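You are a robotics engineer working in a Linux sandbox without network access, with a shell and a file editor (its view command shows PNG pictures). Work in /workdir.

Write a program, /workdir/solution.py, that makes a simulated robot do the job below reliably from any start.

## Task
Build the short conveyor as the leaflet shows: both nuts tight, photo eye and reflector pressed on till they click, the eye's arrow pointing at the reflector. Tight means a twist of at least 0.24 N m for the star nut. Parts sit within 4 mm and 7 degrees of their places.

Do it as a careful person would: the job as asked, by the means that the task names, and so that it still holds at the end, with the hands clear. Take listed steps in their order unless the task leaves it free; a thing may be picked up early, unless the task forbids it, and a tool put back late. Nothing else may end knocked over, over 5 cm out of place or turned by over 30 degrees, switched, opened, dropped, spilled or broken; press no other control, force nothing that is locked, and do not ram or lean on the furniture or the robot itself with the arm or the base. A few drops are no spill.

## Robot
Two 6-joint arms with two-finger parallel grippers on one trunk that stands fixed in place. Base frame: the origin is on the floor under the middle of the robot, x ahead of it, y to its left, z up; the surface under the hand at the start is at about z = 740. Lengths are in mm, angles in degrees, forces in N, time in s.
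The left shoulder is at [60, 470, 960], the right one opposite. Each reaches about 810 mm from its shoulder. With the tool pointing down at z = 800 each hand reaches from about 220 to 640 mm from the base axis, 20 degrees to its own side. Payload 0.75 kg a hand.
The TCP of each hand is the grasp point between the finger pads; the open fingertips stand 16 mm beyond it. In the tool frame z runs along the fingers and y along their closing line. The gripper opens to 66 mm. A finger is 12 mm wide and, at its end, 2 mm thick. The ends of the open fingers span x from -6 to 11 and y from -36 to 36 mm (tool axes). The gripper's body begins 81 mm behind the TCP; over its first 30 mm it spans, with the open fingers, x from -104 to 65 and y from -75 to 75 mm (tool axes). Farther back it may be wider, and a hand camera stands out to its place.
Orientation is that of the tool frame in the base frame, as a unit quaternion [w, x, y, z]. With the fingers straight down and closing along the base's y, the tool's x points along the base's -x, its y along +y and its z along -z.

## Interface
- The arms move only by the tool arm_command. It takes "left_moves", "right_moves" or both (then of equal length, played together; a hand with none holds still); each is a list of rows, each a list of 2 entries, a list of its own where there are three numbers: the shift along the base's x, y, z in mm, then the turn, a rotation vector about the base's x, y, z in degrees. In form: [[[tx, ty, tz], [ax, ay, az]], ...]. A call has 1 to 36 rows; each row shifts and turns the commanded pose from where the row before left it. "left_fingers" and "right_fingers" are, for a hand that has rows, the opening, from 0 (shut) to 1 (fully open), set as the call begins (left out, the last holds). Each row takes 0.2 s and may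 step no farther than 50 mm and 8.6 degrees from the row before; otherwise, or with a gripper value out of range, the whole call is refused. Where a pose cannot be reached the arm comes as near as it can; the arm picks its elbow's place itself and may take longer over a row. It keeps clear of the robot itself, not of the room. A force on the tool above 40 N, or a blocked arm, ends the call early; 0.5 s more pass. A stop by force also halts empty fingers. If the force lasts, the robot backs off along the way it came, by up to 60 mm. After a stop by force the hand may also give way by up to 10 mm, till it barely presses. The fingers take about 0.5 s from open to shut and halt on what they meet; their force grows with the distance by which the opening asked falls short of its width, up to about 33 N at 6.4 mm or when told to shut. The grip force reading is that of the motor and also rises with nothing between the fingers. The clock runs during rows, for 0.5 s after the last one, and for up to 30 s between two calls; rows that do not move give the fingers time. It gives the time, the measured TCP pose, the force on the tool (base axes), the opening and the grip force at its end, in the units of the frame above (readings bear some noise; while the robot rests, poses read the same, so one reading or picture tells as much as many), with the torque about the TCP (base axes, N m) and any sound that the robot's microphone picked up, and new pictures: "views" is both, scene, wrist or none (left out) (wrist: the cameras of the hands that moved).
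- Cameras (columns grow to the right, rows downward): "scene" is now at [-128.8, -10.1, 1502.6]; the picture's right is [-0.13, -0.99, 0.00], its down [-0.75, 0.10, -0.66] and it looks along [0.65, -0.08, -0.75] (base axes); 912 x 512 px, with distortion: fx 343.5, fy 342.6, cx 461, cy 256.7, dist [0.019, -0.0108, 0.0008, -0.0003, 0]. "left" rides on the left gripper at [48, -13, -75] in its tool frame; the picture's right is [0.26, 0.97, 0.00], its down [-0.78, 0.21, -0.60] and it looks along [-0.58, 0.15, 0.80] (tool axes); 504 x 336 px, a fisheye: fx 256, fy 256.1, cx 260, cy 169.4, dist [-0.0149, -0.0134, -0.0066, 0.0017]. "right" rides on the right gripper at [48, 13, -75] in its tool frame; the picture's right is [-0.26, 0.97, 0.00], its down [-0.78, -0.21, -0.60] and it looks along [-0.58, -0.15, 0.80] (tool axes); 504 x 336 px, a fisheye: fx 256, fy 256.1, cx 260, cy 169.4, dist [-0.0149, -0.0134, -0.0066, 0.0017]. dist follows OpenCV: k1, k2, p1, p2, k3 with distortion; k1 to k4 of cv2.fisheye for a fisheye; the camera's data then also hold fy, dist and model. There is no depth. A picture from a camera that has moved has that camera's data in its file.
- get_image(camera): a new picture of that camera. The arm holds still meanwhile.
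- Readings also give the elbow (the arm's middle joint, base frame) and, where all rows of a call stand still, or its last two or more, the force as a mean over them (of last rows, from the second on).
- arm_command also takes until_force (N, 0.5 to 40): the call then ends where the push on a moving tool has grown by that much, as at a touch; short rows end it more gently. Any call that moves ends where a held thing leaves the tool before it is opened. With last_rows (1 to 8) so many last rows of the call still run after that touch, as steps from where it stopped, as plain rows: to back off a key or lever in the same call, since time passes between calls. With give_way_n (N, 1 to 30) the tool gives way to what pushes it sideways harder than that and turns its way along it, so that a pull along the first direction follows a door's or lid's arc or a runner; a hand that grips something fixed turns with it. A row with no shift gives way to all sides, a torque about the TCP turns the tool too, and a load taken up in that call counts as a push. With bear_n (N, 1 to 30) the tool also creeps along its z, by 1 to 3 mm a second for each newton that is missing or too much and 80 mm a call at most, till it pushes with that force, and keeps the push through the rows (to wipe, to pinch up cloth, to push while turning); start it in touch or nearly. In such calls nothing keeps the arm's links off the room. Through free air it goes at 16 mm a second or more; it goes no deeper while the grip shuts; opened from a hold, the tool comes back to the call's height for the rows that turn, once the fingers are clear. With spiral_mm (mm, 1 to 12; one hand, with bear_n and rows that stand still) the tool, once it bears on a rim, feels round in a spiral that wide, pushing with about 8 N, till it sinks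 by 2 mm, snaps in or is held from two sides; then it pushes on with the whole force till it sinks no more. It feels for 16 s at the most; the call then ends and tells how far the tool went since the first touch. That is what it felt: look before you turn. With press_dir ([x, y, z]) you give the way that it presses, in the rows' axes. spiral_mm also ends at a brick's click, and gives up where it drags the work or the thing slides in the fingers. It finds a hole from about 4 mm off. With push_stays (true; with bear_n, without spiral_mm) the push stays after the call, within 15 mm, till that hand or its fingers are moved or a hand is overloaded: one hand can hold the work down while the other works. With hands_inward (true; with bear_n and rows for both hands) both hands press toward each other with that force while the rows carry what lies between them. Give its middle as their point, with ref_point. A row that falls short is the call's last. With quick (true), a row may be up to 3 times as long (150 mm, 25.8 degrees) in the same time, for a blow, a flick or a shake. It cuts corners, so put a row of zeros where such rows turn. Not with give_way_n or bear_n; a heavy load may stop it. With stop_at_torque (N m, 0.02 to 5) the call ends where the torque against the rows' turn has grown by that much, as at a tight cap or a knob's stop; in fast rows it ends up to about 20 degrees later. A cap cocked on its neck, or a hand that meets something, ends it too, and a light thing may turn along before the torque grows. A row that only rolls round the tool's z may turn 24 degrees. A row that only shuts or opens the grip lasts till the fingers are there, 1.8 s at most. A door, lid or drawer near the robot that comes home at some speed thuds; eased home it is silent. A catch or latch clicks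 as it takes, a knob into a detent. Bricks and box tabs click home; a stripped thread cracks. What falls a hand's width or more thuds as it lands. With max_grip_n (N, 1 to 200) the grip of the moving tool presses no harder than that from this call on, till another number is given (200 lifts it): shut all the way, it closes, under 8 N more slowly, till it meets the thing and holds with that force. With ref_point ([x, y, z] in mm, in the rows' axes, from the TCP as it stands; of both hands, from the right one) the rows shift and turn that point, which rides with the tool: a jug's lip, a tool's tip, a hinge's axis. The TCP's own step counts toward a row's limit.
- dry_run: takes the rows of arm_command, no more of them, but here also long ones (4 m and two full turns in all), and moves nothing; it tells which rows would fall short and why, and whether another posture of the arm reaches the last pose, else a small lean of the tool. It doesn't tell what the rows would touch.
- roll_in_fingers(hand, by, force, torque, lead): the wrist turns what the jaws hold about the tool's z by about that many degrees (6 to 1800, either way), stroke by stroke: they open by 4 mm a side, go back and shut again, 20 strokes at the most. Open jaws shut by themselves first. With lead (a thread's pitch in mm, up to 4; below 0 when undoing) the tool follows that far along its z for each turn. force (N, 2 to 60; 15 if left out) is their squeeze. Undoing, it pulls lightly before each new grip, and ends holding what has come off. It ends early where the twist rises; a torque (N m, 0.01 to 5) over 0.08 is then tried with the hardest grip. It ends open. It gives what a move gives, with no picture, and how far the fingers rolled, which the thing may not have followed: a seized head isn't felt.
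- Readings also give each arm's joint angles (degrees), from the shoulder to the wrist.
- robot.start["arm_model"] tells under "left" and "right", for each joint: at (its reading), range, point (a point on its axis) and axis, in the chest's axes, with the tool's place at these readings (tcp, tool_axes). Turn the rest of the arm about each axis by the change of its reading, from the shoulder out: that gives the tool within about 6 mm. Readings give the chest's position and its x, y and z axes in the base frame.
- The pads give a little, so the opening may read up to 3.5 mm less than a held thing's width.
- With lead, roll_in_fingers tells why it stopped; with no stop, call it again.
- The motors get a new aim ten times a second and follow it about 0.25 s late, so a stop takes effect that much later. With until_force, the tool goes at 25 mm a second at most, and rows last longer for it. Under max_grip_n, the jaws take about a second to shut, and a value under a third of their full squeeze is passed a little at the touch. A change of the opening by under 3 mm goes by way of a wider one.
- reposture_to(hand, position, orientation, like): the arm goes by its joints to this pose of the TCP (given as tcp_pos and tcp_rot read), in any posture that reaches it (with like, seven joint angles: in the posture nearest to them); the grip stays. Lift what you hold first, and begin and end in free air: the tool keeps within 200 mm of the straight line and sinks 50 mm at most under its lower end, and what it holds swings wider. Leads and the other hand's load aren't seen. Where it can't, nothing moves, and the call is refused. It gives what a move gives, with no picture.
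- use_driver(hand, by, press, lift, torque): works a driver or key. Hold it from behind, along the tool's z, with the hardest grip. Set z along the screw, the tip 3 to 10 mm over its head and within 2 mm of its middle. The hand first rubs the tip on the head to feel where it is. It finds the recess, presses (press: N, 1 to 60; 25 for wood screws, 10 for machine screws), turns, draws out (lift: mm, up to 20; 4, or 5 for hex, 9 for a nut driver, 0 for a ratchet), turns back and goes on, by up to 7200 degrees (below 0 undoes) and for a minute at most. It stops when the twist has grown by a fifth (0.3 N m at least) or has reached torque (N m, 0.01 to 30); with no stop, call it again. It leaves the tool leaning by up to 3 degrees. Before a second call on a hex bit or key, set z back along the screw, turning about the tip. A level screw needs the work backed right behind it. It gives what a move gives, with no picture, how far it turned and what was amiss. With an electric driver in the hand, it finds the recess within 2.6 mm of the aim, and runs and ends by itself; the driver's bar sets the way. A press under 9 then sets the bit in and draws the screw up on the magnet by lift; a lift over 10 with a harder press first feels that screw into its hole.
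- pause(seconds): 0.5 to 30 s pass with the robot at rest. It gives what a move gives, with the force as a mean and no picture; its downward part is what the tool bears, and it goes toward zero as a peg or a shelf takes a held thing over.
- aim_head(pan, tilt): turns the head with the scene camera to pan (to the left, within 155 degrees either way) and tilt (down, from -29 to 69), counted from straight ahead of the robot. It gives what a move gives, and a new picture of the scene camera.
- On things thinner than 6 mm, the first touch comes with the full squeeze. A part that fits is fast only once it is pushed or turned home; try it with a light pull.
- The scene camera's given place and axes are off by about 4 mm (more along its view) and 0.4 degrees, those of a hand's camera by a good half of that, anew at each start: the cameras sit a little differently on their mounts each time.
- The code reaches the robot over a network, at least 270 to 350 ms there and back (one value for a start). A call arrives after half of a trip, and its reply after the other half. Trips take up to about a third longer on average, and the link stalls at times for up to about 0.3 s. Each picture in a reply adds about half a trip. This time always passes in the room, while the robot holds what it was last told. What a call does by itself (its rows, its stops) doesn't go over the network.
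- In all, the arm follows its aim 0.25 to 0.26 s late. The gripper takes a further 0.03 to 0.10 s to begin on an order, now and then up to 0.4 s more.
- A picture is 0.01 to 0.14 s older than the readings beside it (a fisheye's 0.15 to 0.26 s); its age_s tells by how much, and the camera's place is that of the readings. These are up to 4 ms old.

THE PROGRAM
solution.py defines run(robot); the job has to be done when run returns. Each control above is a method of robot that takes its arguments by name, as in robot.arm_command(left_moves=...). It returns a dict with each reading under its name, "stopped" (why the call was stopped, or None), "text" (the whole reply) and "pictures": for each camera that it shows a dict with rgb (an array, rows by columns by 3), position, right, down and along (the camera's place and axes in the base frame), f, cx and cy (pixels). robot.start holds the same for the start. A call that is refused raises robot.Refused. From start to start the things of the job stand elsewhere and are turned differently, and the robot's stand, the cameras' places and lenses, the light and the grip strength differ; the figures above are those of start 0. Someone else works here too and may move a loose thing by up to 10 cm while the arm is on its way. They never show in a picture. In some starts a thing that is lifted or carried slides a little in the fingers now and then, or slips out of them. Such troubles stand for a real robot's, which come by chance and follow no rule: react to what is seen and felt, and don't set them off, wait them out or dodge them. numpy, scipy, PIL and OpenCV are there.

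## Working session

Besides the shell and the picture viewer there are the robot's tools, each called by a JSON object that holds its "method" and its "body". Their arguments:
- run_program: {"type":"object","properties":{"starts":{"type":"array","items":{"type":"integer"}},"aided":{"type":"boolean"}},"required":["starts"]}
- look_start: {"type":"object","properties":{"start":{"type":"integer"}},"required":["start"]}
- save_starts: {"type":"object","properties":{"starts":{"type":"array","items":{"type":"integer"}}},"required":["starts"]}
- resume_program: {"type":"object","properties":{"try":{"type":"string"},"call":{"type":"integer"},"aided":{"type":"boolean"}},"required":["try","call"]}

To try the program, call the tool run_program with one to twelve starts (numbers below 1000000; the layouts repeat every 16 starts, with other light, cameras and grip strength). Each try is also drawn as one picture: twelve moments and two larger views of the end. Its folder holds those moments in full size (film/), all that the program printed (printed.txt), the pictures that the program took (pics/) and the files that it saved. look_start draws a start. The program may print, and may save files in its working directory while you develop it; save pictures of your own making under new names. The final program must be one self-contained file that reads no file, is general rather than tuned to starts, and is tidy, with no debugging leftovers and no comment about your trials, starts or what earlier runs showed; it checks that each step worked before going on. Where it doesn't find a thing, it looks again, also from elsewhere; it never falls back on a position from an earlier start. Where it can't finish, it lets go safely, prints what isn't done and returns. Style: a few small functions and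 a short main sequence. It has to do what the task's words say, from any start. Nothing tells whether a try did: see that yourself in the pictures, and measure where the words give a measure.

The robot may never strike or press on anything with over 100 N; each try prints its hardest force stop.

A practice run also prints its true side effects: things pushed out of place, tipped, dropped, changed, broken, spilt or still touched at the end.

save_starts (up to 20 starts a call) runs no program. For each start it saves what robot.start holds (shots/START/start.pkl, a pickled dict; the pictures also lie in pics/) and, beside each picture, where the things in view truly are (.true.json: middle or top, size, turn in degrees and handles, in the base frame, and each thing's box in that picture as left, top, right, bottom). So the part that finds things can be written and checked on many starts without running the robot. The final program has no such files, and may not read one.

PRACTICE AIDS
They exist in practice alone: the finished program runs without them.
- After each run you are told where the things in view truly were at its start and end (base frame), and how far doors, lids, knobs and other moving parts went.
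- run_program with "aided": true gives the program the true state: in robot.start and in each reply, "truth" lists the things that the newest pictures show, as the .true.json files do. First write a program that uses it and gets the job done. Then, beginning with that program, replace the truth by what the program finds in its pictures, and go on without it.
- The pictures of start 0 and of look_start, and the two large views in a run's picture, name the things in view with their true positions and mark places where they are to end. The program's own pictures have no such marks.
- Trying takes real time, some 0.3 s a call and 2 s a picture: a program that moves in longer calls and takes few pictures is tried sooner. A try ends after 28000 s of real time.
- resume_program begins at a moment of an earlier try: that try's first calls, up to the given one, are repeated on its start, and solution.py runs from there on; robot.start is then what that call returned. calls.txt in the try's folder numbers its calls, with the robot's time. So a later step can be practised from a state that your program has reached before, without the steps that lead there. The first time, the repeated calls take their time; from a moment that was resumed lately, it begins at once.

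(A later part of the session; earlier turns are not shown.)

```bash
cd /workdir && cat src/a_geom.py src/b_shapes.py src/c_view.py
```

```text
"""Builds the short conveyor of the leaflet with two arms.

The scene camera finds the parts; the hand cameras fit edge models to them for grasping and fitting.
Lengths are in mm and angles in degrees; a pose is a 4 x 4 matrix in the base frame.
"""
import collections
import dataclasses
import functools
import itertools

import cv2
import numpy as np
from scipy.optimize import least_squares
from scipy.spatial import ConvexHull
from scipy.spatial.transform import Rotation

BENCH = 740.0


# ---------------------------------------------------------------- poses

def pose(position=(0, 0, 0), rotation=np.eye(3)):
    matrix = np.eye(4)
    matrix[:3, :3], matrix[:3, 3] = rotation, position
    return matrix


def shift(x=0.0, y=0.0, z=0.0):
    return pose((x, y, z))


def turn(x=0.0, y=0.0, z=0.0):
    return pose(rotation=cv2.Rodrigues(np.radians([x, y, z], dtype=float))[0])


def from_twist(six):
    return shift(*six[:3]) @ turn(*six[3:])


def twist(matrix):
    return np.r_[matrix[:3, 3], Rotation.from_matrix(matrix[:3, :3]).as_rotvec(degrees=True)]


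def inv(matrix):
    return pose(-matrix[:3, :3].T @ matrix[:3, 3], matrix[:3, :3].T)


def apply(matrix, points):
    return np.asarray(points, float) @ matrix[:3, :3].T + matrix[:3, 3]


def step_between(a, b):
    """Shift and turn, in base axes, that lead from pose a to pose b."""
    return twist(pose(b[:3, 3] - a[:3, 3], b[:3, :3] @ a[:3, :3].T))


def stepped(a, six):
    return pose(a[:3, 3] + six[:3], (turn(*six[3:]) @ a)[:3, :3])


def on_bench(x, y, yaw):
    return shift(x, y, BENCH) @ turn(z=yaw)


def heading(vector):
    return np.degrees(np.arctan2(vector[1], vector[0]))


def wrap(angle):
    return (angle + 180) % 360 - 180


def unit(vectors):
    return vectors / (np.linalg.norm(vectors, axis=-1, keepdims=True) + 1e-9)


def first(pair):
    return pair[0]


# ---------------------------------------------------------------- shapes

AMPLE = 20.0  # a gap that needs no closer measure


def box(x0, x1, y0, y1, z0, z1):
    return np.array(list(itertools.product((x0, x1), (y0, y1), (z0, z1))), float)


def post(x, y, radius, z0, z1, sides=12):
    angles = np.arange(sides) * 2 * np.pi / sides
    return np.array([(x + radius * np.cos(a), y + radius * np.sin(a), z) for z in (z0, z1) for a in angles])


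def drum(radius, half_length, sides=24):
    return post(0, 0, radius, -half_length, half_length, sides)[:, [0, 2, 1]]


class Shape:
    """A union of convex solids, with points spread along its edges.

    Edges whose faces meet at a cosine over `crease` count only where they form the outline.
    Marks are polygons drawn on its faces.
    """

    def __init__(self, solids, step=2.0, crease=0.8, lowest=-1e9, marks=()):
        def spread(a, b, left, right):
            count = max(1, round(np.linalg.norm(b - a) / step))
            return [(a + (b - a) * (n + 0.5) / count, unit(b - a), left, right) for n in range(count)]

        self.solids, self.planes, rows = solids, [], []
        for corners in solids:
            hull = ConvexHull(corners)
            self.planes.append(np.unique(hull.equations.round(5), axis=0))
            for face, neighbours in enumerate(hull.neighbors):
                for k, other in enumerate(neighbours):
                    normals = hull.equations[[face, other], :3]
                    if face < other and normals[0] @ normals[1] < 0.9999:
                        rows += spread(*corners[np.delete(hull.simplices[face], k)], *normals)
        self.faces, self.starts = np.vstack(self.planes), np.cumsum([0] + [len(p) for p in self.planes[:-1]])
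        points, along, left, right = np.array(rows).transpose(1, 0, 2)
        out, one, two = (self.distance(points + 0.2 * (a * left + b * right)) < 0
                         for a, b in ((1, 1), (1, -1), (-1, 1)))
        keep = (out == (one ^ two)) & ~(out & one & two) & (points[:, 2] > lowest)
        rows = list(itertools.compress(rows, keep))
        for mark in marks:
            for a, b in zip(mark, np.roll(mark, 1, 0)):
                rows += spread(a, b, np.ones(3), -np.ones(3))
        self.points, self.along, self.left, self.right = np.array(rows).transpose(1, 0, 2)
        self.sharp = (self.left * self.right).sum(1) < crease
        self.corners = np.vstack(solids)
        self.bounds = self.corners.min(0), self.corners.max(0)
        self.radius = np.linalg.norm(self.corners, axis=1).max()

    def distance(self, points):
        return np.maximum.reduceat(self.faces[:, :3] @ points.T + self.faces[:, 3:], self.starts).min(0)

    def nearest(self, points):
        near = ((points > self.bounds[0] - AMPLE) & (points < self.bounds[1] + AMPLE)).all(1)
        return self.distance(points[near]).min(initial=AMPLE)

    def hides(self, eye, points, margin=-0.05):
        length = np.linalg.norm(points - eye, axis=1)
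        rays, hidden = (points - eye) / length[:, None], np.zeros(len(points), bool)
        for planes in self.planes:
            slope = rays @ planes[:, :3].T + 1e-12
            reach = (margin - planes[:, :3] @ eye - planes[:, 3]) / slope
            enter, leave = np.where(slope < 0, reach, 0).max(1), np.where(slope > 0, reach, 1e9).min(1)
            hidden |= (enter < leave) & (enter < length - 0.6)
        return hidden


def gap(body, others):
    """The room between a body, which is a shape with its pose, and other bodies."""
    (shape, place), least = body, AMPLE
    for other, there in others:
        relative = inv(there) @ place
        if np.linalg.norm(relative[:3, 3]) < shape.radius + other.radius:
            least = min(least, other.nearest(apply(relative, shape.points)),
                        shape.nearest(apply(inv(relative), other.points)))
    return least


SLOTS, STOP_SLOT, RAIL, POST = (-114, -38, 38, 114), 156.2, 82, (114, 108)


def frame_solids():
    """The frame's x runs from the blue end to the pick end; its z counts from the bench."""
    side, x = [box(-175, 175, 86.6, 92, 0, 50)], -175
    for middle, half, floor in [(slot, 5.7, 34) for slot in SLOTS] + [(STOP_SLOT, 4.9, 24)]:
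        side += [box(x, middle - half, 72, 92, 0, 50), box(middle - half, middle + half, 72, 92, 0, floor)]
        x = middle + half
    side += [box(x, 175, 72, 92, 0, 50), box(105, 123, 100, 116, 29, 66), box(108.5, 119.5, 105.4, 110.6, 66, 76),
             post(0, RAIL, 3.8, 50, 84, 8), post(-76, RAIL, 3, 50, 60, 8), post(76, RAIL, 3, 50, 60, 8)]
    across = [box(-174.3, -148.4, -72, 72, 29, 57), box(120, 160, -72, 72, 2, 11), box(-169, -132, -72, 72, 2, 12)]
    return across + side + [solid * (1, -1, 1) for solid in side]


STAR, TIPPED = 15, 37  # the height of a nut's star, and its tilt when it lies on the star's rim


def nut_solids():
    outline = [(sx * x, sy * y) for x, y in ((0.9, 17), (3.3, 15.4), (6.6, 11.4)) for sx in (1, -1) for sy in (1, -1)]
    lobes = np.array([(x, y, z) for x, y in outline for z in (9.4, 19.6)])
    return [apply(turn(z=angle), lobes) for angle in (0, 60, 120)] + [post(0, 0, 7, 0, 9.4)]


def fingers(opening, *sections):
    """Both fingers in the tool frame, from the tip back through the sections."""
    finger = np.vstack([box(-0.2, 9.8, 0, 2, 16, 16), *sections]) + (0, opening / 2, 0)
    return [finger, finger * (1, -1, 1)]


def fingertips(opening):
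    section = [(-14.9, 4, -25), (21.6, 4, -25), (-17, 19.8, -25), (17.6, 19.8, -25)]
    return Shape(fingers(opening, section), crease=-2, lowest=-22)


@functools.cache
def jaws(opening):
    sections = box(-6, 6, 0, 2, 16, 16), box(-19, 24, 4, 23, -32, -32), box(-27, 31, 6, 26, -81, -52)
    return Shape(fingers(opening, *sections), step=6)


@functools.cache
def hand(opening):
    body = [box(-35, 35, -75, 75, -140, -81), box(-104, 65, -28, 28, -140, -81), box(38, 58, -26, 26, -90, -69)]
    return Shape(jaws(opening).solids + body, step=6)


TRUNK_FRONT, TRUNK_TOP = 180, 830
SHOULDERS = [post(60, y, radius, TRUNK_TOP, top) for y in (-470, 470) for radius, top in ((135, 842), (85, 1000))]
TRUNK = Shape([box(-100, TRUNK_FRONT, -560, 560, 790, TRUNK_TOP), *SHOULDERS], step=25)


# ---------------------------------------------------------------- the kinds of parts

DOWN = turn(y=180)  # the tool pointing down, its camera looking along x
PAD = 9  # from the TCP on to the middle of the pads
LEANS = (0, 10, 20, 30, 42, 55)
HALF_TURNS = np.array([turn(), turn(z=180)])
Grip = collections.namedtuple("Grip", "pick hold width opening cost")


def grips(at, width, yaws=(0,), leans=LEANS, aside=0, skews=(0,)):
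    """Tool poses in a part's frame, with the middle of the pads at a point or so far aside of it.

    A skewed pick turns the part as the fingers shut, so the hold differs from it.
    """
    found = []
    for yaw, lean, skew in itertools.product(yaws, sorted({*leans, *(-lean for lean in leans)}), skews):
        pads, tool = shift(*at) @ turn(z=yaw) @ shift(x=-aside * np.sign(lean)), turn(y=-lean) @ DOWN @ shift(z=-PAD)
        found.append(Grip(pads @ turn(z=skew) @ tool, pads @ tool, width, min(width + 16 + abs(skew), 66),
                          aside / 50 + abs(skew) / 20 + max(-lean, 0) / 15))
    return found


def side_grips(height, yaw):
    """Grips for a long part that lies on its side; they leave its middle free for the other hand."""
    side = shift(z=height / 2) @ turn(z=yaw) @ turn(x=90)
    return [grip._replace(pick=side @ grip.pick, hold=side @ grip.hold)
            for grip in grips((0, 0, 2), height, (0, 180), (10, 20, 30, 42), aside=42)]


def righting_grips(at, width):
    """Grips for a small part that lies on its face; it is set down aslant and drops onto its foot."""
    picks, holds = (grips(at, width, [90], [lean], aside=4) for lean in (60, 46))
    return [hold._replace(pick=pick.pick, cost=3) for pick, hold in zip(picks, holds)]


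@dataclasses.dataclass(eq=False)
class Kind:
    name: str
    paint: str  # the colour by which it is found
    shape: Shape
    coloured: slice  # the solids that have this colour
    grips: list
    alike: list = tuple(HALF_TURNS)  # turns that leave it as it was
    tumbles: list = ()  # turns that lay it on another side
    raised: float = 0  # by what it lies on
    weight: float = 0.1  # in kg

    def patch(self):
        return Shape(self.shape.solids[self.coloured], step=50)

    @property
    def long(self):
        return self.shape.radius > 60

    def rests(self):
        turns = [turn(), *self.tumbles]
        return [shift(z=self.raised - apply(t, self.shape.corners)[:, 2].min()) @ t for t in turns]

    def lift(self, place, target):
        """How far the higher end of a part at this place stands over its target."""
        low, high = self.shape.bounds
        ends = (low + high) / 2 + np.outer((-0.5, 0.5), (high - low) * (high - low == max(high - low)))
        return (apply(place, ends) - apply(target, ends))[:, 2].max()

    def tools(self, places, phase):
        """The tool poses, by turn and grip, that pick or hold it at the places."""
        own = np.array(self.alike)[:, None] @ np.array([getattr(grip, phase) for grip in self.grips])
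        return places[..., None, None, :, :] @ own


@dataclasses.dataclass(eq=False)
class Thing:
    kind: Kind
    place: np.ndarray

    @property
    def body(self):
        return self.kind.shape, self.place

    @property
    def flat(self):
        """Whether it lies on its side in such a way that it takes two hands to stand it up."""
        return self.kind in (STOP, BAR) and self.place[2, 2] < 0.5


STOP_SOLIDS = [np.vstack([box(-10, 10, -70.7, 70.7, 2.7, 57.3), box(-7.3, 7.3, -68, 68, 0, 60)]),
               box(-3.9, 3.9, -85, 85, 0, 24)]
ROLLER_SOLIDS = [np.vstack([drum(24, 68), drum(22, 70.5)]), drum(5, 85, 12)]
BAR_HOLES = [post(x, 0, r, z, z, 16)[:16] for x, r in ((-76, 3.3), (0, 4.5), (76, 3.3)) for z in (0, 26)]
ARROW = np.array([(-6, 5, 38), (6, 5, 38), (0, -6.5, 38)])
ARROW_BASE = np.array([(-3.7, 3.7, 38), (3.7, 3.7, 38)])
REFLECTOR_SOLIDS = [box(-16.8, 16.8, -3.8, 3.8, 15, 43.8), box(-14, 14, -10, 10, 0, 14)]
ROLLS = [half @ turn(y=angle) for half in HALF_TURNS
         for angle in (0, 12, -12, 23, -23, 30, -30, 36, -36, 42, -42, 48, -48)]
FRAME_GRIPS = [grip for x in (-130, -76, 76, 140, 166) for y in (-RAIL, RAIL)
               for grip in grips((x, y, 40), 20, (0, 180), LEANS[:4])]
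FRAME_GRIPS += [grip for y in (-35, 35) for grip in grips((-161.3, y, 47), 26, (90, 270), LEANS[:5])]

FRAME = Kind("frame", "blue", Shape(frame_solids(), step=4, lowest=3), slice(1), FRAME_GRIPS, [turn()])
STOP = Kind("end stop", "yellow", Shape(STOP_SOLIDS, crease=0.5), slice(2),
            grips((0, 0, 42), 20, [90]) + grips((0, 0, 42), 20, [90], (42, 55), 50, (0, 20, -20, 35, -35))
            + side_grips(60, 90), tumbles=[turn(y=90)])
ROLLER = Kind("plain roller", "grey", Shape(ROLLER_SOLIDS, step=3, crease=0.5), slice(1),
              grips((0, 0, 0), 48, [90], LEANS[:5]), ROLLS, raised=5, weight=0.47)
BRAKE = dataclasses.replace(ROLLER, name="brake roller", paint="black")
BAR = Kind("guide bar", "white", Shape([box(-175, 175, -10, 10, 0, 26)], step=3, marks=BAR_HOLES), slice(1),
           grips((0, 0, 15), 20) + side_grips(26, 0), tumbles=[turn(x=90)])
NUT = Kind("star nut", "red", Shape(nut_solids(), crease=-2), slice(3), grips((0, 0, STAR), 30, [90]),
           [turn(z=angle) for angle in range(0, 360, 60)])
EYE = Kind("photo eye", "teal", Shape([box(-14, 14, -10, 10, 0, 38)], marks=[ARROW]), slice(1),
           grips((0, 0, 25), 20, (0, 180)) + grips((0, 0, 25), 28, (90, 270)), [turn()], [turn(x=90), turn(y=90)])
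REFLECTOR = Kind("reflector", "orange", Shape(REFLECTOR_SOLIDS), slice(1),
                 grips((0, 0, 30), 8) + grips((0, 0, 30), 34, [90]) + righting_grips((0, 0, 24), 34),
                 tumbles=[turn(x=102), turn(y=90)])
KIT = [FRAME, STOP, BAR, BAR, BRAKE, ROLLER, ROLLER, ROLLER, NUT, NUT, EYE, REFLECTOR]


# ---------------------------------------------------------------- pictures

PAINTS = {  # ranges of hue, saturation and value, once the picture is scaled to the bench's green
    "green": ((75, 155), (0.11, 0.36), (0.3, 0.7)),
    "blue": ((195, 235), (0.33, 1), (0.1, 9)),
    "teal": ((156, 192), (0.33, 1), (0.08, 9)),
    "yellow": ((37, 62), (0.5, 1), (0.15, 9)),
    "orange": ((14, 35), (0.62, 1), (0.2, 9)),
    "red": ((-15, 14), (0.4, 1), (0.12, 9)),
    "white": ((-60, 88), (0, 0.24), (0.3, 9)),
    "grey": ((-60, 300), (0, 0.125), (0, 9)),
    "black": ((-60, 300), (0, 0.3), (0, 0.24)),
}


def camera_pose(picture):
    axes = np.array([picture["right"], picture["down"], picture["along"]]).T
    return pose(picture["position"], Rotation.from_matrix(axes).as_matrix())


def sample(image, uv, method=cv2.INTER_LINEAR):
    return cv2.remap(image, uv.astype(np.float32), None, method)


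class View:
    """A picture, its camera's pose, and the shapes (with their poses) that may stand in its way."""

    def __init__(self, picture, camera, blockers=()):
        self.picture, self.camera, self.blockers = picture, camera, list(blockers)
        self.rgb, self.masks = picture["rgb"].astype(np.float32), {}
        self.is_scene = picture["model"] != "fisheye"

    def project(self, points):
        x, y, z = np.moveaxis(apply(inv(self.camera), points), -1, 0)
        k = self.picture["dist"]
        if not self.is_scene:
            radius = np.hypot(x, y) + 1e-9
            angle = np.minimum(np.arctan2(radius, z), 1.4)
            scale = angle * np.polyval([k[3], k[2], k[1], k[0], 1], angle ** 2) / radius
            u, v = x * scale, y * scale
        else:
            x, y = x / np.maximum(z, 1), y / np.maximum(z, 1)
            r2 = np.minimum(x * x + y * y, 3)
            scale = np.polyval([k[4], k[1], k[0], 1], r2)
            u = x * scale + 2 * k[2] * x * y + k[3] * (r2 + 2 * x * x)
            v = y * scale + 2 * k[3] * x * y + k[2] * (r2 + 2 * y * y)
        return np.stack([self.picture["f"] * u + self.picture["cx"], self.picture["fy"] * v + self.picture["cy"]], -1)

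    def shows(self, points):
        """Which of the points lie in the picture, with nothing known before them."""
        uv, (height, width) = self.project(points), self.rgb.shape[:2]
        seen = ((uv > 3) & (uv < (width - 4, height - 4))).all(1)
        if not self.is_scene:
            seen &= np.hypot(*(uv - (self.picture["cx"], self.picture["cy"])).T) < 250
        for shape, place in self.blockers:
            back = inv(place)
            seen[seen] = ~shape.hides(apply(back, self.camera[:3, 3]), apply(back, points[seen]), margin=1.0)
        return seen

    def edges(self, shape, place):
        """The shape's visible edge points, their pixels, the edges' normals there, and their directions."""
        eye = apply(inv(place), self.camera[:3, 3])
        rays = eye - shape.points
        seen = shape.sharp | (((rays * shape.left).sum(1) > 0) ^ ((rays * shape.right).sum(1) > 0))
        seen[seen] = self.shows(apply(place, shape.points[seen]))
        seen[seen] = ~shape.hides(eye, shape.points[seen])
        points = shape.points[seen]
        uv = self.project(apply(place, points))
        along = unit(self.project(apply(place, points + 0.1 * shape.along[seen])) - uv)
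        return points, uv, along[:, ::-1] * (-1, 1), shape.along[seen]

    def slopes(self, place, points, uv, normals):
        """How far edge points move along their normals as their shape shifts or turns about each axis."""
        return np.array([((self.project(apply(stepped(place, 0.01 * axis), points)) - uv) * normals).sum(1)
                         for axis in np.eye(6)]).T / 0.01

    def doubt(self, shape, place, point):
        """How far off a point of the shape would be after a fit from here, with edges a pixel off."""
        slopes = self.slopes(place, *self.edges(shape, place)[:3])
        lever = np.c_[np.eye(3), np.radians(np.cross(place[:3, :3] @ point, np.eye(3)))]
        return np.sqrt(np.trace(lever @ np.linalg.inv(slopes.T @ slopes + 0.01 * np.eye(6)) @ lever.T))

    def nearest_edges(self, uv, normals, reach):
        """Offsets along the normals to the likeliest edge within reach, and how clear that edge is."""
        steps = np.arange(-reach - 0.5, reach + 0.6, 0.5)
        lines = uv[:, None] + steps[:, None] * normals[:, None]
        beside = (normals[:, ::-1] * (1, -1))[:, None]
        profile = sum(sample(self.rgb, lines + k * beside, cv2.INTER_CUBIC) for k in (-1, 0, 1)) / 3
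        slope, steps = np.linalg.norm(profile[:, 2:] - profile[:, :-2], axis=2), steps[2:-2]
        before, at, after = slope[:, :-2], slope[:, 1:-1], slope[:, 2:]
        peaks = at * ((at >= before) & (at >= after) & (at > 4))
        best = np.arange(len(uv)), np.argmax(np.sqrt(peaks) * np.exp(-1.4 * (steps / reach) ** 2), axis=1)
        fine = 0.25 * (before - after)[best] / np.minimum((before - 2 * at + after)[best], -1e-6)
        return steps[best[1]] + fine.clip(-1, 1), np.minimum(peaks[best] / 30, 1)

    def fit(self, shape, place, spread, reaches=(6, 4, 3, 2, 2)):
        """Moves the shape onto the picture's edges; spread tells how far off the place may be, axis by axis.

        Gives the share of its edge points that were found, in which rare directions count more, and the new place.
        """
        prior, start = 10 / np.array(spread, float) ** 2, place
        for reach in reaches:
            points, uv, normals, along = self.edges(shape, place)
            if len(points) < 12:
                return 0.0, start
            offsets, clear = self.nearest_edges(uv, normals, reach)
            slopes = self.slopes(place, points, uv, normals)
            step, back = np.zeros(6), step_between(place, start)
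            for scale in (reach, reach / 2, reach / 4, reach / 5):
                weighted = slopes.T * clear / (1 + ((offsets - slopes @ step) / scale) ** 2)
                step = np.linalg.solve(weighted @ slopes + np.diag(prior), weighted @ offsets + prior * back)
            place = stepped(place, step)
        axis = np.abs(along).argmax(1)
        found = (np.abs(offsets - slopes @ step) < 0.7) & (clear > 0)
        return np.average(found, weights=np.bincount(axis)[axis] ** -0.5), place

    def aligned(self, shape, place):
        """The place that suits the picture's edges best if the camera's axes are off by some degrees."""
        points, _, normals, _ = self.edges(shape, place)
        smooth = cv2.GaussianBlur(self.rgb, (0, 0), 1.5)
        gradient = (cv2.Sobel(smooth, -1, 1, 0) + 1j * cv2.Sobel(smooth, -1, 0, 1)) / 8
        field = (gradient ** 2).sum(2) / ((np.abs(gradient) ** 2).sum(2) + 30)
        points, wanted = points[::2], (normals[::2] @ (1, -1j)) ** 2

        def agreement(trial):
            u, v = self.project(apply(trial, points)).round().astype(int).T
            return (field[v.clip(0, field.shape[0] - 1), u.clip(0, field.shape[1] - 1)] * wanted).real.sum()

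        swings = itertools.product(np.arange(-8, 8.1, 0.6), np.arange(-8, 8.1, 0.6), range(-4, 5, 2))
        return max((self.camera @ turn(*swing) @ inv(self.camera) @ place for swing in swings), key=agreement)

    def hsv(self):
        pixels = cv2.blur(self.rgb, (5, 5)).reshape(-1, 3)
        greenness = pixels[:, 1] / (pixels[:, [0, 2]].max(1) + 25)
        bench = np.median(pixels[greenness >= np.percentile(greenness, 90)], axis=0)
        hsv = cv2.cvtColor(self.rgb / bench * np.float32([0.415, 0.5, 0.405]), cv2.COLOR_RGB2HSV)
        hsv[..., 0] = (hsv[..., 0] + 60) % 360 - 60
        return hsv

    def glare(self):
        """A mask of the overexposed pixels, whose colour is lost."""
        return (self.rgb.max(2) > 238) & (self.rgb.min(2) > 205)

    def painted(self, paint):
        if paint not in self.masks:
            hue, saturation, value = cv2.split(self.hsv)
            mask = cv2.inRange(self.hsv, *np.array(PAINTS[paint], float).T) > 0
            if paint == "grey":
                mask |= self.glare | (value < 0.2) | (np.abs(hue - 225) < 40) & (saturation < 0.28)
            if paint == "white":
                mask |= self.glare | (value > 0.72) & (saturation < 0.24) | (value > 0.58) & (saturation < 0.1)
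            self.masks[paint] = mask.astype(np.float32)
        return self.masks[paint]

    def covered(self, things):
        """A mask of the pixels that the shapes, with their poses, cover."""
        mask = np.zeros(self.rgb.shape[:2], np.uint8)
        for shape, place in things:
            for solid in shape.solids:
                points = np.vstack([solid, *((np.roll(solid, k, 0) + solid) / 2 for k in (1, 2, 4))])
                points = apply(place, points)
                points = points[(points - self.camera[:3, 3]) @ self.camera[:3, 2] > 0]
                if len(points) > 2:
                    cv2.fillConvexPoly(mask, cv2.convexHull(self.project(points).round().astype(np.int32)), 1)
        return mask

    def open(self):
        """A mask of the pixels in which the bench and what is sought on it may show."""
        mask = 1 - cv2.dilate(self.covered(self.blockers), np.ones((3, 3)))
        if not self.is_scene:
            mask &= cv2.circle(mask * 0, (int(self.picture["cx"]), int(self.picture["cy"])), 255, 1, -1)
        return mask.astype(np.float32)

    def leave_out(self, bodies):
        self.open = self.open * (1 - self.covered(bodies))
        self.blockers += bodies

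    def brightness(self, points):
        return sample(self.rgb, self.project(points)[None]).mean()

    def coloured(self, kind, place):
        """The share of the kind's patch that shows its colour or glints."""
        patch = self.covered([(kind.patch, place)]) * self.open > 0
        return np.maximum(self.painted(kind.paint)[patch], self.rgb[patch].max(1) > 248).sum() / (patch.sum() + 10)

    def match(self, kind, centre, radius, rest, yaws):
        """The (score, place) near the centre at which the kind's patch covers its colour best."""
        patch, eye = apply(rest, kind.patch.corners), self.camera[:3, 3]
        size, level = np.linalg.norm(patch[:, :2], axis=1).max(), BENCH + patch[:, 2].mean()
        cell = max(0.7 * np.linalg.norm(eye - (*centre, level)) / self.picture["f"], size / 45, radius / 60)
        half, span = int((size + 45) / cell), int(radius / cell)
        steps = np.arange(-half - span, half + span + 1) * cell
        uv = self.project(np.stack(np.broadcast_arrays(centre[0] + steps, centre[1] + steps[:, None], level), -1))
        seen, colour = sample(self.open, uv), sample(self.painted(kind.paint) * self.open, uv)
        best = 0.0, on_bench(*centre, 0) @ rest
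        for yaw in yaws if colour.sum() * cell ** 2 > 100 else ():
            inside = np.zeros((2 * half + 1,) * 2, np.float32)
            for solid in kind.patch.solids:
                rays = apply(on_bench(*centre, yaw) @ rest, solid) - eye
                flat = (eye[:2] + rays[:, :2] * (level - eye[2]) / rays[:, 2:] - centre) / cell + half
                cv2.fillConvexPoly(inside, cv2.convexHull(np.int32(flat * 16)), 1, shift=4)
            ring = cv2.dilate(inside, np.ones((7, 7))) - inside
            hit, area, spill = (cv2.matchTemplate(image, template, cv2.TM_CCORR)
                                for image, template in ((colour, inside), (seen, inside), (colour, ring)))
            _, score, _, at = cv2.minMaxLoc(hit / (0.85 * area + spill + 0.15 * inside.sum()))
            best = max(best, (score, on_bench(*(centre + (np.array(at) - span) * cell), yaw) @ rest), key=first)
        return best

    def find(self, kind, centre, radius, rests):
        """The (score, place) of a part of this kind within the radius of the centre, lying in one of these ways."""
        step, best = 9 if kind.long else 20, (0.0, None)
        for tumbled, rest in enumerate(rests):
            _, place = self.match(kind, centre, radius, rest, range(0, 360 if kind is FRAME else 180, step))
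            yaws = heading((place @ inv(rest))[:3, 0]) + np.linspace(-0.6, 0.6, 7) * step
            score, place = self.match(kind, place[:2, 3], 12, rest, yaws)
            best = max(best, (score - 0.06 * bool(tumbled), place), key=first)
        return best

    def settle(self, kind, place):
        """The (score, place) with the best fit to the edges, of those that the kind's colour can't tell apart."""
        middle = apply(place, kind.patch.corners.mean(0))
        halves = HALF_TURNS[:2 if kind in (FRAME, EYE) or place[2, 2] < 0.5 else 1]
        away = unit((middle - self.camera[:3, 3]) * (1, 1, 0))
        starts = [shift(*(middle + step * away)) @ half @ shift(*-middle) @ place
                  for half in halves for step in (0, -7, -14, 7)]
        reaches = (4, 3, 2, 2) if self.is_scene else (6, 4, 3, 2, 2)
        fits = [self.fit(kind.shape, start, (5, 5, 1, 0.3, 0.3, 5), reaches) for start in starts]
        return max(((score * self.coloured(kind, place), place) for score, place in fits), key=first)

    def settle_nut(self, place):
        """The (score, place) of a nut about here, which stands on its hub or lies tipped onto its star's rim."""
        def lying(star, yaw, tilt):
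            return shift(*star) @ turn(z=yaw) @ turn(x=tilt) @ shift(z=-STAR)

        star, ways = apply(place, (0, 0, STAR)), [(0, 0), *((yaw, TIPPED) for yaw in range(0, 360, 30))]
        starts = [lying(star, *way) @ turn(z=spin) for way in ways for spin in (0, 15, 30, 45)]
        score, place = max((self.fit(NUT.shape, start, (5, 5, 4, 3, 3, 10)) for start in starts), key=first)
        way = (heading(place[:3, 0]), 0) if place[2, 2] > 0.93 else (heading(place[:3, 2]) + 90, TIPPED)
        return score, lying(apply(place, (0, 0, STAR)), *way)
```

```bash
cd /workdir && cat src/d_arm.py src/e_bench.py src/g_calib.py
```

```text
# ---------------------------------------------------------------- arms

JOINTS = [0, 1, 3, 4, 5, 6]
WRIST, STRAIGHT = 200, 606  # from the TCP back to the wrist, and from there to the shoulder at most
HAND_CORNERS = np.vstack([box(-104, 65, -28, 28, -81, -81), box(-35, 35, -75, 75, -81, -81),
                          box(58, 58, -26, 26, -69, -69)])[::2]
HARD = 10.0  # the cost from which a pose is out of the question
PLAY = np.array([0.17, 0.62, 0.33, 0.11, 0.19, 0.15])  # how far friction lets each joint trail its command
MORE_PLAY, SAG = np.array([[0, 0.6, 0.1, 0, 0, 0], [0, 1.3, 0.4, 0, 0, 0]]) / 500  # for each mm of reach


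class Trouble(Exception):
    """A step went wrong; a new look may mend it."""


class Arm:
    """Kinematics of one arm, with the joint and camera offsets that calibration finds."""

    def __init__(self, name, start):
        model, chest = start["arm_model"][name], np.array(start["chest position"])
        self.name = name
        self.at = np.array(model["at"])[JOINTS]
        self.axes = unit(np.array(model["axis"])[JOINTS])
        self.points = np.array(model["point"])[JOINTS] + chest
        self.home = pose(model["tcp"] + chest, Rotation.from_matrix(np.array(model["tool_axes"]).T).as_matrix())
        self.shoulder, self.side = self.points[1], np.sign(self.points[1, 1])
        self.parking = shift(200, 564 * self.side, 1050) @ turn(z=20 * self.side) @ DOWN
        self.offsets, self.slack = np.zeros(6), np.zeros(6)
        self.read(start)
        self.axis = self.commands()[0][:3, 2]  # the z of the commanded pose
        self.mount = inv(self.tool) @ camera_pose(start["pictures"][name])

    def read(self, reply):
        w, x, y, z = reply[self.name + "_tcp_rot"]
        tcp = pose(reply[self.name + "_tcp_pos"], Rotation.from_quat([x, y, z, w]).as_matrix())
        self.joints = self.inverse(tcp, np.array(reply[self.name + "_joint angles"])[JOINTS])
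        self.width = reply[self.name + "_gripper_width"]

    @property
    def rolled(self):
        """How far the last joint has turned the tool about its z."""
        return -self.side * self.joints[5]

    @property
    def tool(self):
        return self.forward(self.joints + self.offsets)

    @property
    def parked(self):
        return np.linalg.norm((self.tool - self.parking)[:3, 3]) < 60

    def forward(self, joints, jacobian=False):
        moved, columns = np.eye(4), []
        for angle, axis, point in zip(joints - self.at, self.axes, self.points):
            columns.append((moved[:3, :3] @ axis, apply(moved, point)))
            moved = moved @ shift(*point) @ turn(*(axis * angle)) @ shift(*-point)
        tool = moved @ self.home
        if not jacobian:
            return tool
        return tool, np.array([np.r_[np.radians(np.cross(a, tool[:3, 3] - p)), a] for a, p in columns]).T

    def inverse(self, tool, guess=None):
        if guess is None:
            base = heading(tool[:3, 3] - WRIST * tool[:3, 2] - self.shoulder)
            mirror = np.sign(self.axes[0, 2])
            guess = [mirror * base, 30, 70, 0, 80, mirror * (base - heading(tool[:3, 1]) + 90)]
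        joints = np.array(guess, float)
        for _ in range(25):
            now, jacobian = self.forward(joints, True)
            step = np.linalg.solve(jacobian.T @ jacobian + 1e-3 * np.eye(6), jacobian.T @ step_between(now, tool))
            joints += step * min(1, 20 / (np.abs(step).max() + 1e-9))
            if np.abs(step).max() < 0.002:
                break
        return wrap(joints)

    def strain(self, tools, weight=0.0):
        """How ill each of the tool poses suits the arm with a load; from HARD on it is out of reach."""
        def angle(a, b):
            return np.degrees(np.arccos(np.clip((a * b).sum(-1), -1, 1)))

        along, up = tools[..., :3, 2], np.array([0, 0, 1.0])
        reach = tools[..., :3, 3] - WRIST * along - self.shoulder
        stretch, out, side = np.linalg.norm(reach, axis=-1), unit(reach), unit(np.cross(up, reach))
        fold = np.arccos(np.minimum(stretch / STRAIGHT, 1))
        forearm = out * np.cos(fold)[..., None] + np.cross(side, out) * np.sin(fold)[..., None]
        hinge, bend = unit(np.cross(forearm, along)), angle(forearm, along)
        roll, shoulder = angle(hinge, tools[..., :3, 1]), angle(out, up) - np.degrees(fold) - 11
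        torque = (1.1 * np.linalg.norm(reach[..., :2], axis=-1)
                  + (0.25 + weight) * np.linalg.norm((tools[..., :3, 3] - self.shoulder)[..., :2], axis=-1))
        corners = HAND_CORNERS @ np.swapaxes(tools[..., :3, :3], -1, -2) + tools[..., None, :3, 3]
        off_trunk = np.maximum(corners[..., 0] - TRUNK_FRONT, corners[..., 2] - TRUNK_TOP).min(-1)
        excess = [(torque - 960) / 24, (stretch - 520) / 24, (260 - stretch) / 15, (shoulder - 62) / 2.5,
                  (22 - bend) / 4, (bend - 112) / 4, (angle(hinge, side) - 60) / 8, (roll - 150) / 6,
                  angle(along, -up) / 30, (angle(along, -up) - 56) / 2, (28 - off_trunk) / 5]
        return (np.maximum(excess, 0) ** 2).sum(0) + roll / 300

    def way(self, a, b, step=25):
        """The poses that the tool passes between two poses."""
        begin, end = self.inverse(a), self.inverse(b)
        count = 2 + int(max(np.linalg.norm((b - a)[:3, 3]) / step, np.abs(end - begin)[[0, 3, 4, 5]].sum() / 7))
        return [pose(position, self.forward(joints)[:3, :3])
                for position, joints in zip(np.linspace(a[:3, 3], b[:3, 3], count), np.linspace(begin, end, count))]

    def softness(self, joints):
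        """How far the joints sag below their commands, and how far friction lets them trail."""
        out = np.linalg.norm((self.forward(joints)[:3, 3] - self.shoulder)[:2])
        return SAG * out, PLAY + MORE_PLAY * out

    def commands(self, goals=(), speed=30):
        """Commanded poses, one for each row, that lead the soft joints through the goals."""
        def command(joints):
            sag, play = self.softness(joints)
            return self.forward(joints - sag + slack * play)

        slack, turned = self.slack, self.joints
        path = [command(self.joints)]
        for a, b in zip([self.tool, *goals], goals):
            for tool in self.way(a, b, speed)[1:]:
                aim = self.inverse(tool) - self.offsets
                moving = np.abs(aim - turned) > 0.05
                slack, turned = np.where(moving, np.sign(aim - turned), slack), np.where(moving, aim, turned)
                step = step_between(path[-1], command(aim))
                rows = 1 + int(max(np.linalg.norm(step[:3]) / (speed + 12), np.linalg.norm(step[3:]) / 8.4))
                path += [stepped(path[-1], step * (row + 1) / rows) for row in range(rows)]
        return path

    def took(self, command, before):
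        """Notes where in its play each joint stands after a move."""
        sag, play = self.softness(self.joints)
        slack = np.clip((wrap(self.inverse(command) - self.joints) + sag) / play, -1, 1)
        self.slack = np.where(np.abs(self.joints - before) > 0.25, (slack + np.sign(slack)) / 2, slack)


class Hands:
    """Sends moves to the robot and keeps the arms' readings."""

    def __init__(self, robot):
        self.robot, self.reply, self.last_picture, self.sounds = robot, robot.start, {}, ""
        self.left, self.right = self.arms = [Arm(name, robot.start) for name in ("left", "right")]

    def call(self, control, **arguments):
        try:
            return self.note(getattr(self.robot, control)(**arguments))
        except self.robot.Refused as refusal:
            raise Trouble(refusal) from refusal

    def note(self, reply):
        self.reply = reply
        self.sounds += str(reply.get("heard", ""))
        for arm in self.arms:
            arm.read(reply)
        return reply

    @property
    def clicked(self):
        """Whether a catch was heard to take, and not to come apart again."""
        return max(self.sounds.rfind("snap"), self.sounds.rfind("click")) > self.sounds.rfind("pop")

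    def send(self, paths, fingers=None, still=0, **options):
        """Plays a path of commanded poses for each arm."""
        steps = {arm: [step_between(a, b) for a, b in zip(path, path[1:])] for arm, path in paths.items()}
        count, before = max(map(len, steps.values())) + still, {arm: arm.joints for arm in paths}
        for begin in range(0, count, 36):
            for arm, rows in steps.items():
                rows = (rows + [np.zeros(6)] * count)[begin:min(begin + 36, count)]
                options[arm.name + "_moves"] = [[row[:3].tolist(), row[3:].tolist()] for row in rows]
                if fingers is not None:
                    options[arm.name + "_fingers"] = float(np.clip(fingers / 66, 0, 1))
            stopped = self.call("arm_command", **options)["stopped"]
            if stopped:
                break
        for arm, path in paths.items():
            if stopped:
                arm.slack = arm.slack * ("until_force" in options)
                arm.axis = arm.commands()[0][:3, 2]
            else:
                arm.took(arm.forward(arm.joints) if "bear_n" in options else path[-1], before[arm])
                arm.axis = (path[-1] @ inv(path[0]))[:3, :3] @ arm.axis
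        if stopped and ("left the tool" in stopped or not {"bear_n", "until_force", "stop_at_torque"} & set(options)):
            raise Trouble(stopped)
        return self.reply

    def move(self, arm, *goals, speed=30, **options):
        return self.send({arm: arm.commands(goals, speed)}, **options)

    def reach(self, arm, goal, within=1.0, speed=15, **options):
        """Moves to the goal and makes up for what the soft joints leave over."""
        for _ in range(4):
            self.move(arm, goal, speed=speed, **options)
            if np.linalg.norm(step_between(arm.tool, goal) * (1, 1, 0.4, 2, 2, 2)) < within:
                break

    def rest(self, arms, rows, **options):
        return self.send({arm: arm.commands() for arm in arms}, still=rows, **options)

    def roll(self, arm, angle, step=8.4, **options):
        """Turns the tool about its commanded z, so that the last joint alone moves."""
        start, angles = arm.commands()[0], np.linspace(0, angle, 2 + int(abs(angle) / step))
        return self.send({arm: [stepped(start, np.r_[0, 0, 0, each * arm.axis]) for each in angles]}, **options)

    def find_axis(self, arm, angle):
        """Rolls the free hand by a wide angle; its wobble to the side tells the commanded z."""
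        side, parts, leans = unit(np.cross((0, 0, 1), arm.tool[:3, 3] - arm.shoulder)), 6, []
        for _ in range(parts):
            self.roll(arm, angle / parts)
            leans.append(side @ arm.forward(arm.joints)[:3, 2])
        phases = np.radians(angle / parts * np.arange(1 - parts, 1))
        _, aside, ahead = np.linalg.lstsq(np.c_[np.ones(parts), np.cos(phases), np.sin(phases)], leans, rcond=None)[0]
        arm.axis = unit(arm.axis + aside * side + ahead * np.cross(side, arm.axis))

    def relax(self, arm):
        """Takes the push off a hand: a move that stops at once sets its command to where it stands."""
        back = unit(np.array(self.reply[arm.name + "_wrist_force"]) + (0, 0, 0.1))
        self.send({arm: [shift(*back * way) @ arm.tool for way in (0, 4, 8, 12)]}, until_force=0.5)

    def press(self, arm, force, *goals, **options):
        """Bears down for a moment; gives the reply to that."""
        reply = self.send({arm: arm.commands(goals)}, still=4, bear_n=force, press_dir=[0, 0, -1], **options)
        if not reply["stopped"]:
            self.relax(arm)
        return reply

    def picture(self, arm):
        self.last_picture[arm] = self.rest([arm], 1, views="wrist")["pictures"][arm.name]
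        return self.last_picture[arm]


# ---------------------------------------------------------------- the bench

CELL = 4.0
GRID = np.stack(np.broadcast_arrays(np.arange(120, 1100, CELL)[:, None], np.arange(-900, 900, CELL), BENCH), -1)


def signed_distance(mask):
    """How far each cell of a map lies outside the mask; inside it, below zero."""
    mask = mask.astype(np.uint8)
    return CELL * (cv2.distanceTransform(1 - mask, cv2.DIST_L2, 5) - cv2.distanceTransform(mask, cv2.DIST_L2, 5))


def cells(points):
    index = ((points[..., :2] - GRID[0, 0, :2]) / CELL).round().astype(int).clip(0, np.array(GRID.shape[:2]) - 1)
    return index[..., 0], index[..., 1]


def filled(mask):
    return cv2.fillConvexPoly(np.zeros(mask.shape, np.uint8), cv2.convexHull(cv2.findNonZero(np.uint8(mask))), 1)


def blobs(mask, smallest):
    """The connected pieces of a mask with at least so many pixels, the largest first."""
    _, labels, stats, _ = cv2.connectedComponentsWithStats(np.uint8(mask))
    return [labels == k + 1 for k in np.argsort(-stats[1:, 4]) if stats[k + 1, 4] >= smallest]


def footprints(bodies):
    """A map of the bench cells that lie under the bodies."""
    mask = np.zeros(GRID.shape[:2], np.uint8)
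    for shape, place in bodies:
        cv2.fillConvexPoly(mask, cv2.convexHull(np.int32(np.column_stack(cells(apply(place, shape.corners))[::-1]))), 1)
    return mask


class Bench:
    """Maps of the bench top and of the leaflet and bins on it, made from a scene picture."""

    def __init__(self, view):
        green = cv2.morphologyEx(view.painted("green"), cv2.MORPH_OPEN, np.ones((3, 3)))
        top, uv = filled(np.any(blobs(green, 0.25 * blobs(green, 1)[0].sum()), axis=0)), view.project(GRID)
        fixed = np.zeros_like(top)
        for mask, smallest, beyond in ((view.painted("white") * ((view.hsv[..., 2] > 0.6) | view.glare), 1500, 1000),
                                       (view.painted("red"), 250, 10)):
            for blob in blobs(cv2.morphologyEx(mask, cv2.MORPH_CLOSE, np.ones((3, 3))), smallest):
                if (filled(blob) & (1 - top)).sum() > beyond:
                    fixed |= cv2.dilate(filled(blob), np.ones((3, 3)))
        self.inside = -signed_distance(sample(top, uv))
        self.clear = signed_distance(sample(fixed, uv))
        self.room = np.minimum(self.inside, self.clear)

    def confine(self, view):
        """Keeps the search in a scene picture to the free bench top."""
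        mask = np.zeros_like(view.open)
        u, v = view.project(GRID[self.room > 0]).round().astype(int).clip(0, np.array(mask.shape[::-1]) - 1).T
        mask[v, u] = 1
        view.open = view.open * cv2.dilate(mask, np.ones((3, 3)))

    def gap(self, body):
        """The room between a body and the bench top or what stands fixed on it; the leaflet leans back."""
        points = apply(body[1], body[0].points)
        height = points[:, 2] - BENCH
        return min((self.clear[cells(points)] + 0.25 * height).min(), 2 * height.min())


def search(view, kind):
    """The best (score, place) of a kind anywhere on the bench."""
    colour = sample(view.painted(kind.paint) * view.open, view.project(GRID))
    size = np.ptp(kind.patch.corners, axis=0)[:2].max()
    amount, rough = cv2.GaussianBlur(colour, (0, 0), min(size, 80) / 4 / CELL), []
    yaws = range(0, 360 if kind is FRAME else 180, 30 if size < 60 else 10)
    least, radius = max(0.35 * amount.max(), 0.02), 0.5 * size + (170 if kind is FRAME else 15)
    while amount.max() > least and len(rough) < 8:
        centre = GRID[np.unravel_index(amount.argmax(), amount.shape)][:2]
        rough.append(view.match(kind, centre, radius, kind.rests()[0], yaws))
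        amount[(np.abs(GRID[..., :2] - centre) < radius).all(2)] = 0
    return max((view.find(kind, place[:2, 3], 30, kind.rests()) for _, place in sorted(rough, key=first)[-2:]),
               key=first, default=(0.0, None))


def find_parts(view, kinds):
    """A Thing for each of the kinds that shows; what is found is left out of the further search."""
    things = []
    for kind in kinds:
        score, place = search(view, kind)
        if score > 0.35:
            things.append(Thing(kind, place if kind is NUT else view.settle(kind, place)[1]))
            view.leave_out([things[-1].body])
    return things


# ---------------------------------------------------------------- calibration

def viewpoint(arm, target, swing, lean, distance):
    """A tool pose within reach from which the hand's camera looks toward the target."""
    tool = turn(z=heading(target - arm.shoulder) + arm.side * swing) @ turn(y=-lean) @ DOWN
    camera = tool @ arm.mount
    tool[:3, 3] = target - distance * camera[:3, :3] @ unit(np.array([0, -0.15, 1])) - camera[:3, 3]
    tool[2, 3] = max(tool[2, 3], BENCH + 135)
    while np.linalg.norm(apply(tool, (0, 0, -WRIST)) - arm.shoulder) > 560:
        tool[:3, 3] += 5 * unit((arm.shoulder - tool[:3, 3]) * (1, 1, 0))
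    return tool


def solve_offsets(arms, mounts, sights, frame):
    """Sets the joints' offsets and the cameras' mounts so that all sights of the frame agree; gives its place."""
    def errors(x):
        for arm, values in zip(arms, x[3:].reshape(2, 12)):
            arm.offsets, arm.mount = values[:6], mounts[arm] @ from_twist(values[6:])
        misses = []
        for arm, joints, seen in sights:
            ahead = shift(*apply(inv(seen), (0, 0, 200))[:2], 40)
            place = arm.forward(joints + arm.offsets) @ arm.mount @ seen
            misses += list(step_between(on_bench(*x[:3]) @ ahead, place @ ahead) / np.repeat((0.6, 0.15), 3))
        return np.r_[misses, (x[:3] - planar(frame)) / 20, x[3:] / np.tile(np.repeat((4, 4, 0.5, 0.2), 3), 2)]

    x = least_squares(errors, np.r_[planar(frame), np.zeros(24)], loss="soft_l1").x
    return on_bench(*x[:3]), np.abs(errors(x)[:6 * len(sights)]).reshape(-1, 6).max(1)


def calibrate(hands, frame):
    """Each hand's camera looks at its own fingertips and at the frame from several sides."""
    tour = [(60, 0, 0, 270), (40, 50, 10, 230), (100, -45, 5, 210), (70, 20, 30, 300), (130, -10, -12, 190)]
    shots, mounts = [], {}
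    for arm in hands.arms:
        for aside, *angles in tour:
            goal = viewpoint(arm, frame[:3, 3] + (-40, arm.side * aside, 40), *angles)
            hands.move(arm, *[shift(z=80) @ goal] * (aside == tour[0][0]), goal, still=1)
            shots.append((arm, hands.picture(arm), arm.joints))
        brightest = np.max([picture["rgb"] for _, picture, _ in shots[-len(tour):]], axis=0)
        view = View({**shots[-1][1], "rgb": brightest}, arm.mount)
        _, tips = view.fit(fingertips(arm.width), np.eye(4), np.repeat((3, 0.3), 3), (20, 14, 10, 6, 4, 3, 2, 2))
        mounts[arm] = arm.mount = inv(tips) @ arm.mount
        hands.move(arm, shift(z=80) @ goal, arm.parking)
    for again in (False, True):
        sights = []
        for arm, picture, joints in shots:
            tool = arm.forward(joints + arm.offsets)
            view = View(picture, tool @ arm.mount, [(jaws(66), tool)])
            start = frame if again else view.aligned(FRAME.shape, frame)
            score, place = view.fit(FRAME.shape, start, np.repeat((30, 10), 3), (8, 6, 4, 3, 2, 2))
            if score > 0.6:
                sights.append((arm, joints, inv(view.camera) @ place))
        if min(sum(sight[0] is arm for sight in sights) for arm in hands.arms) < 2 + again:
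            raise Trouble("the hands' cameras don't make out the frame")
        frame, _ = solve_offsets(hands.arms, mounts, sights, frame)
    return frame
```

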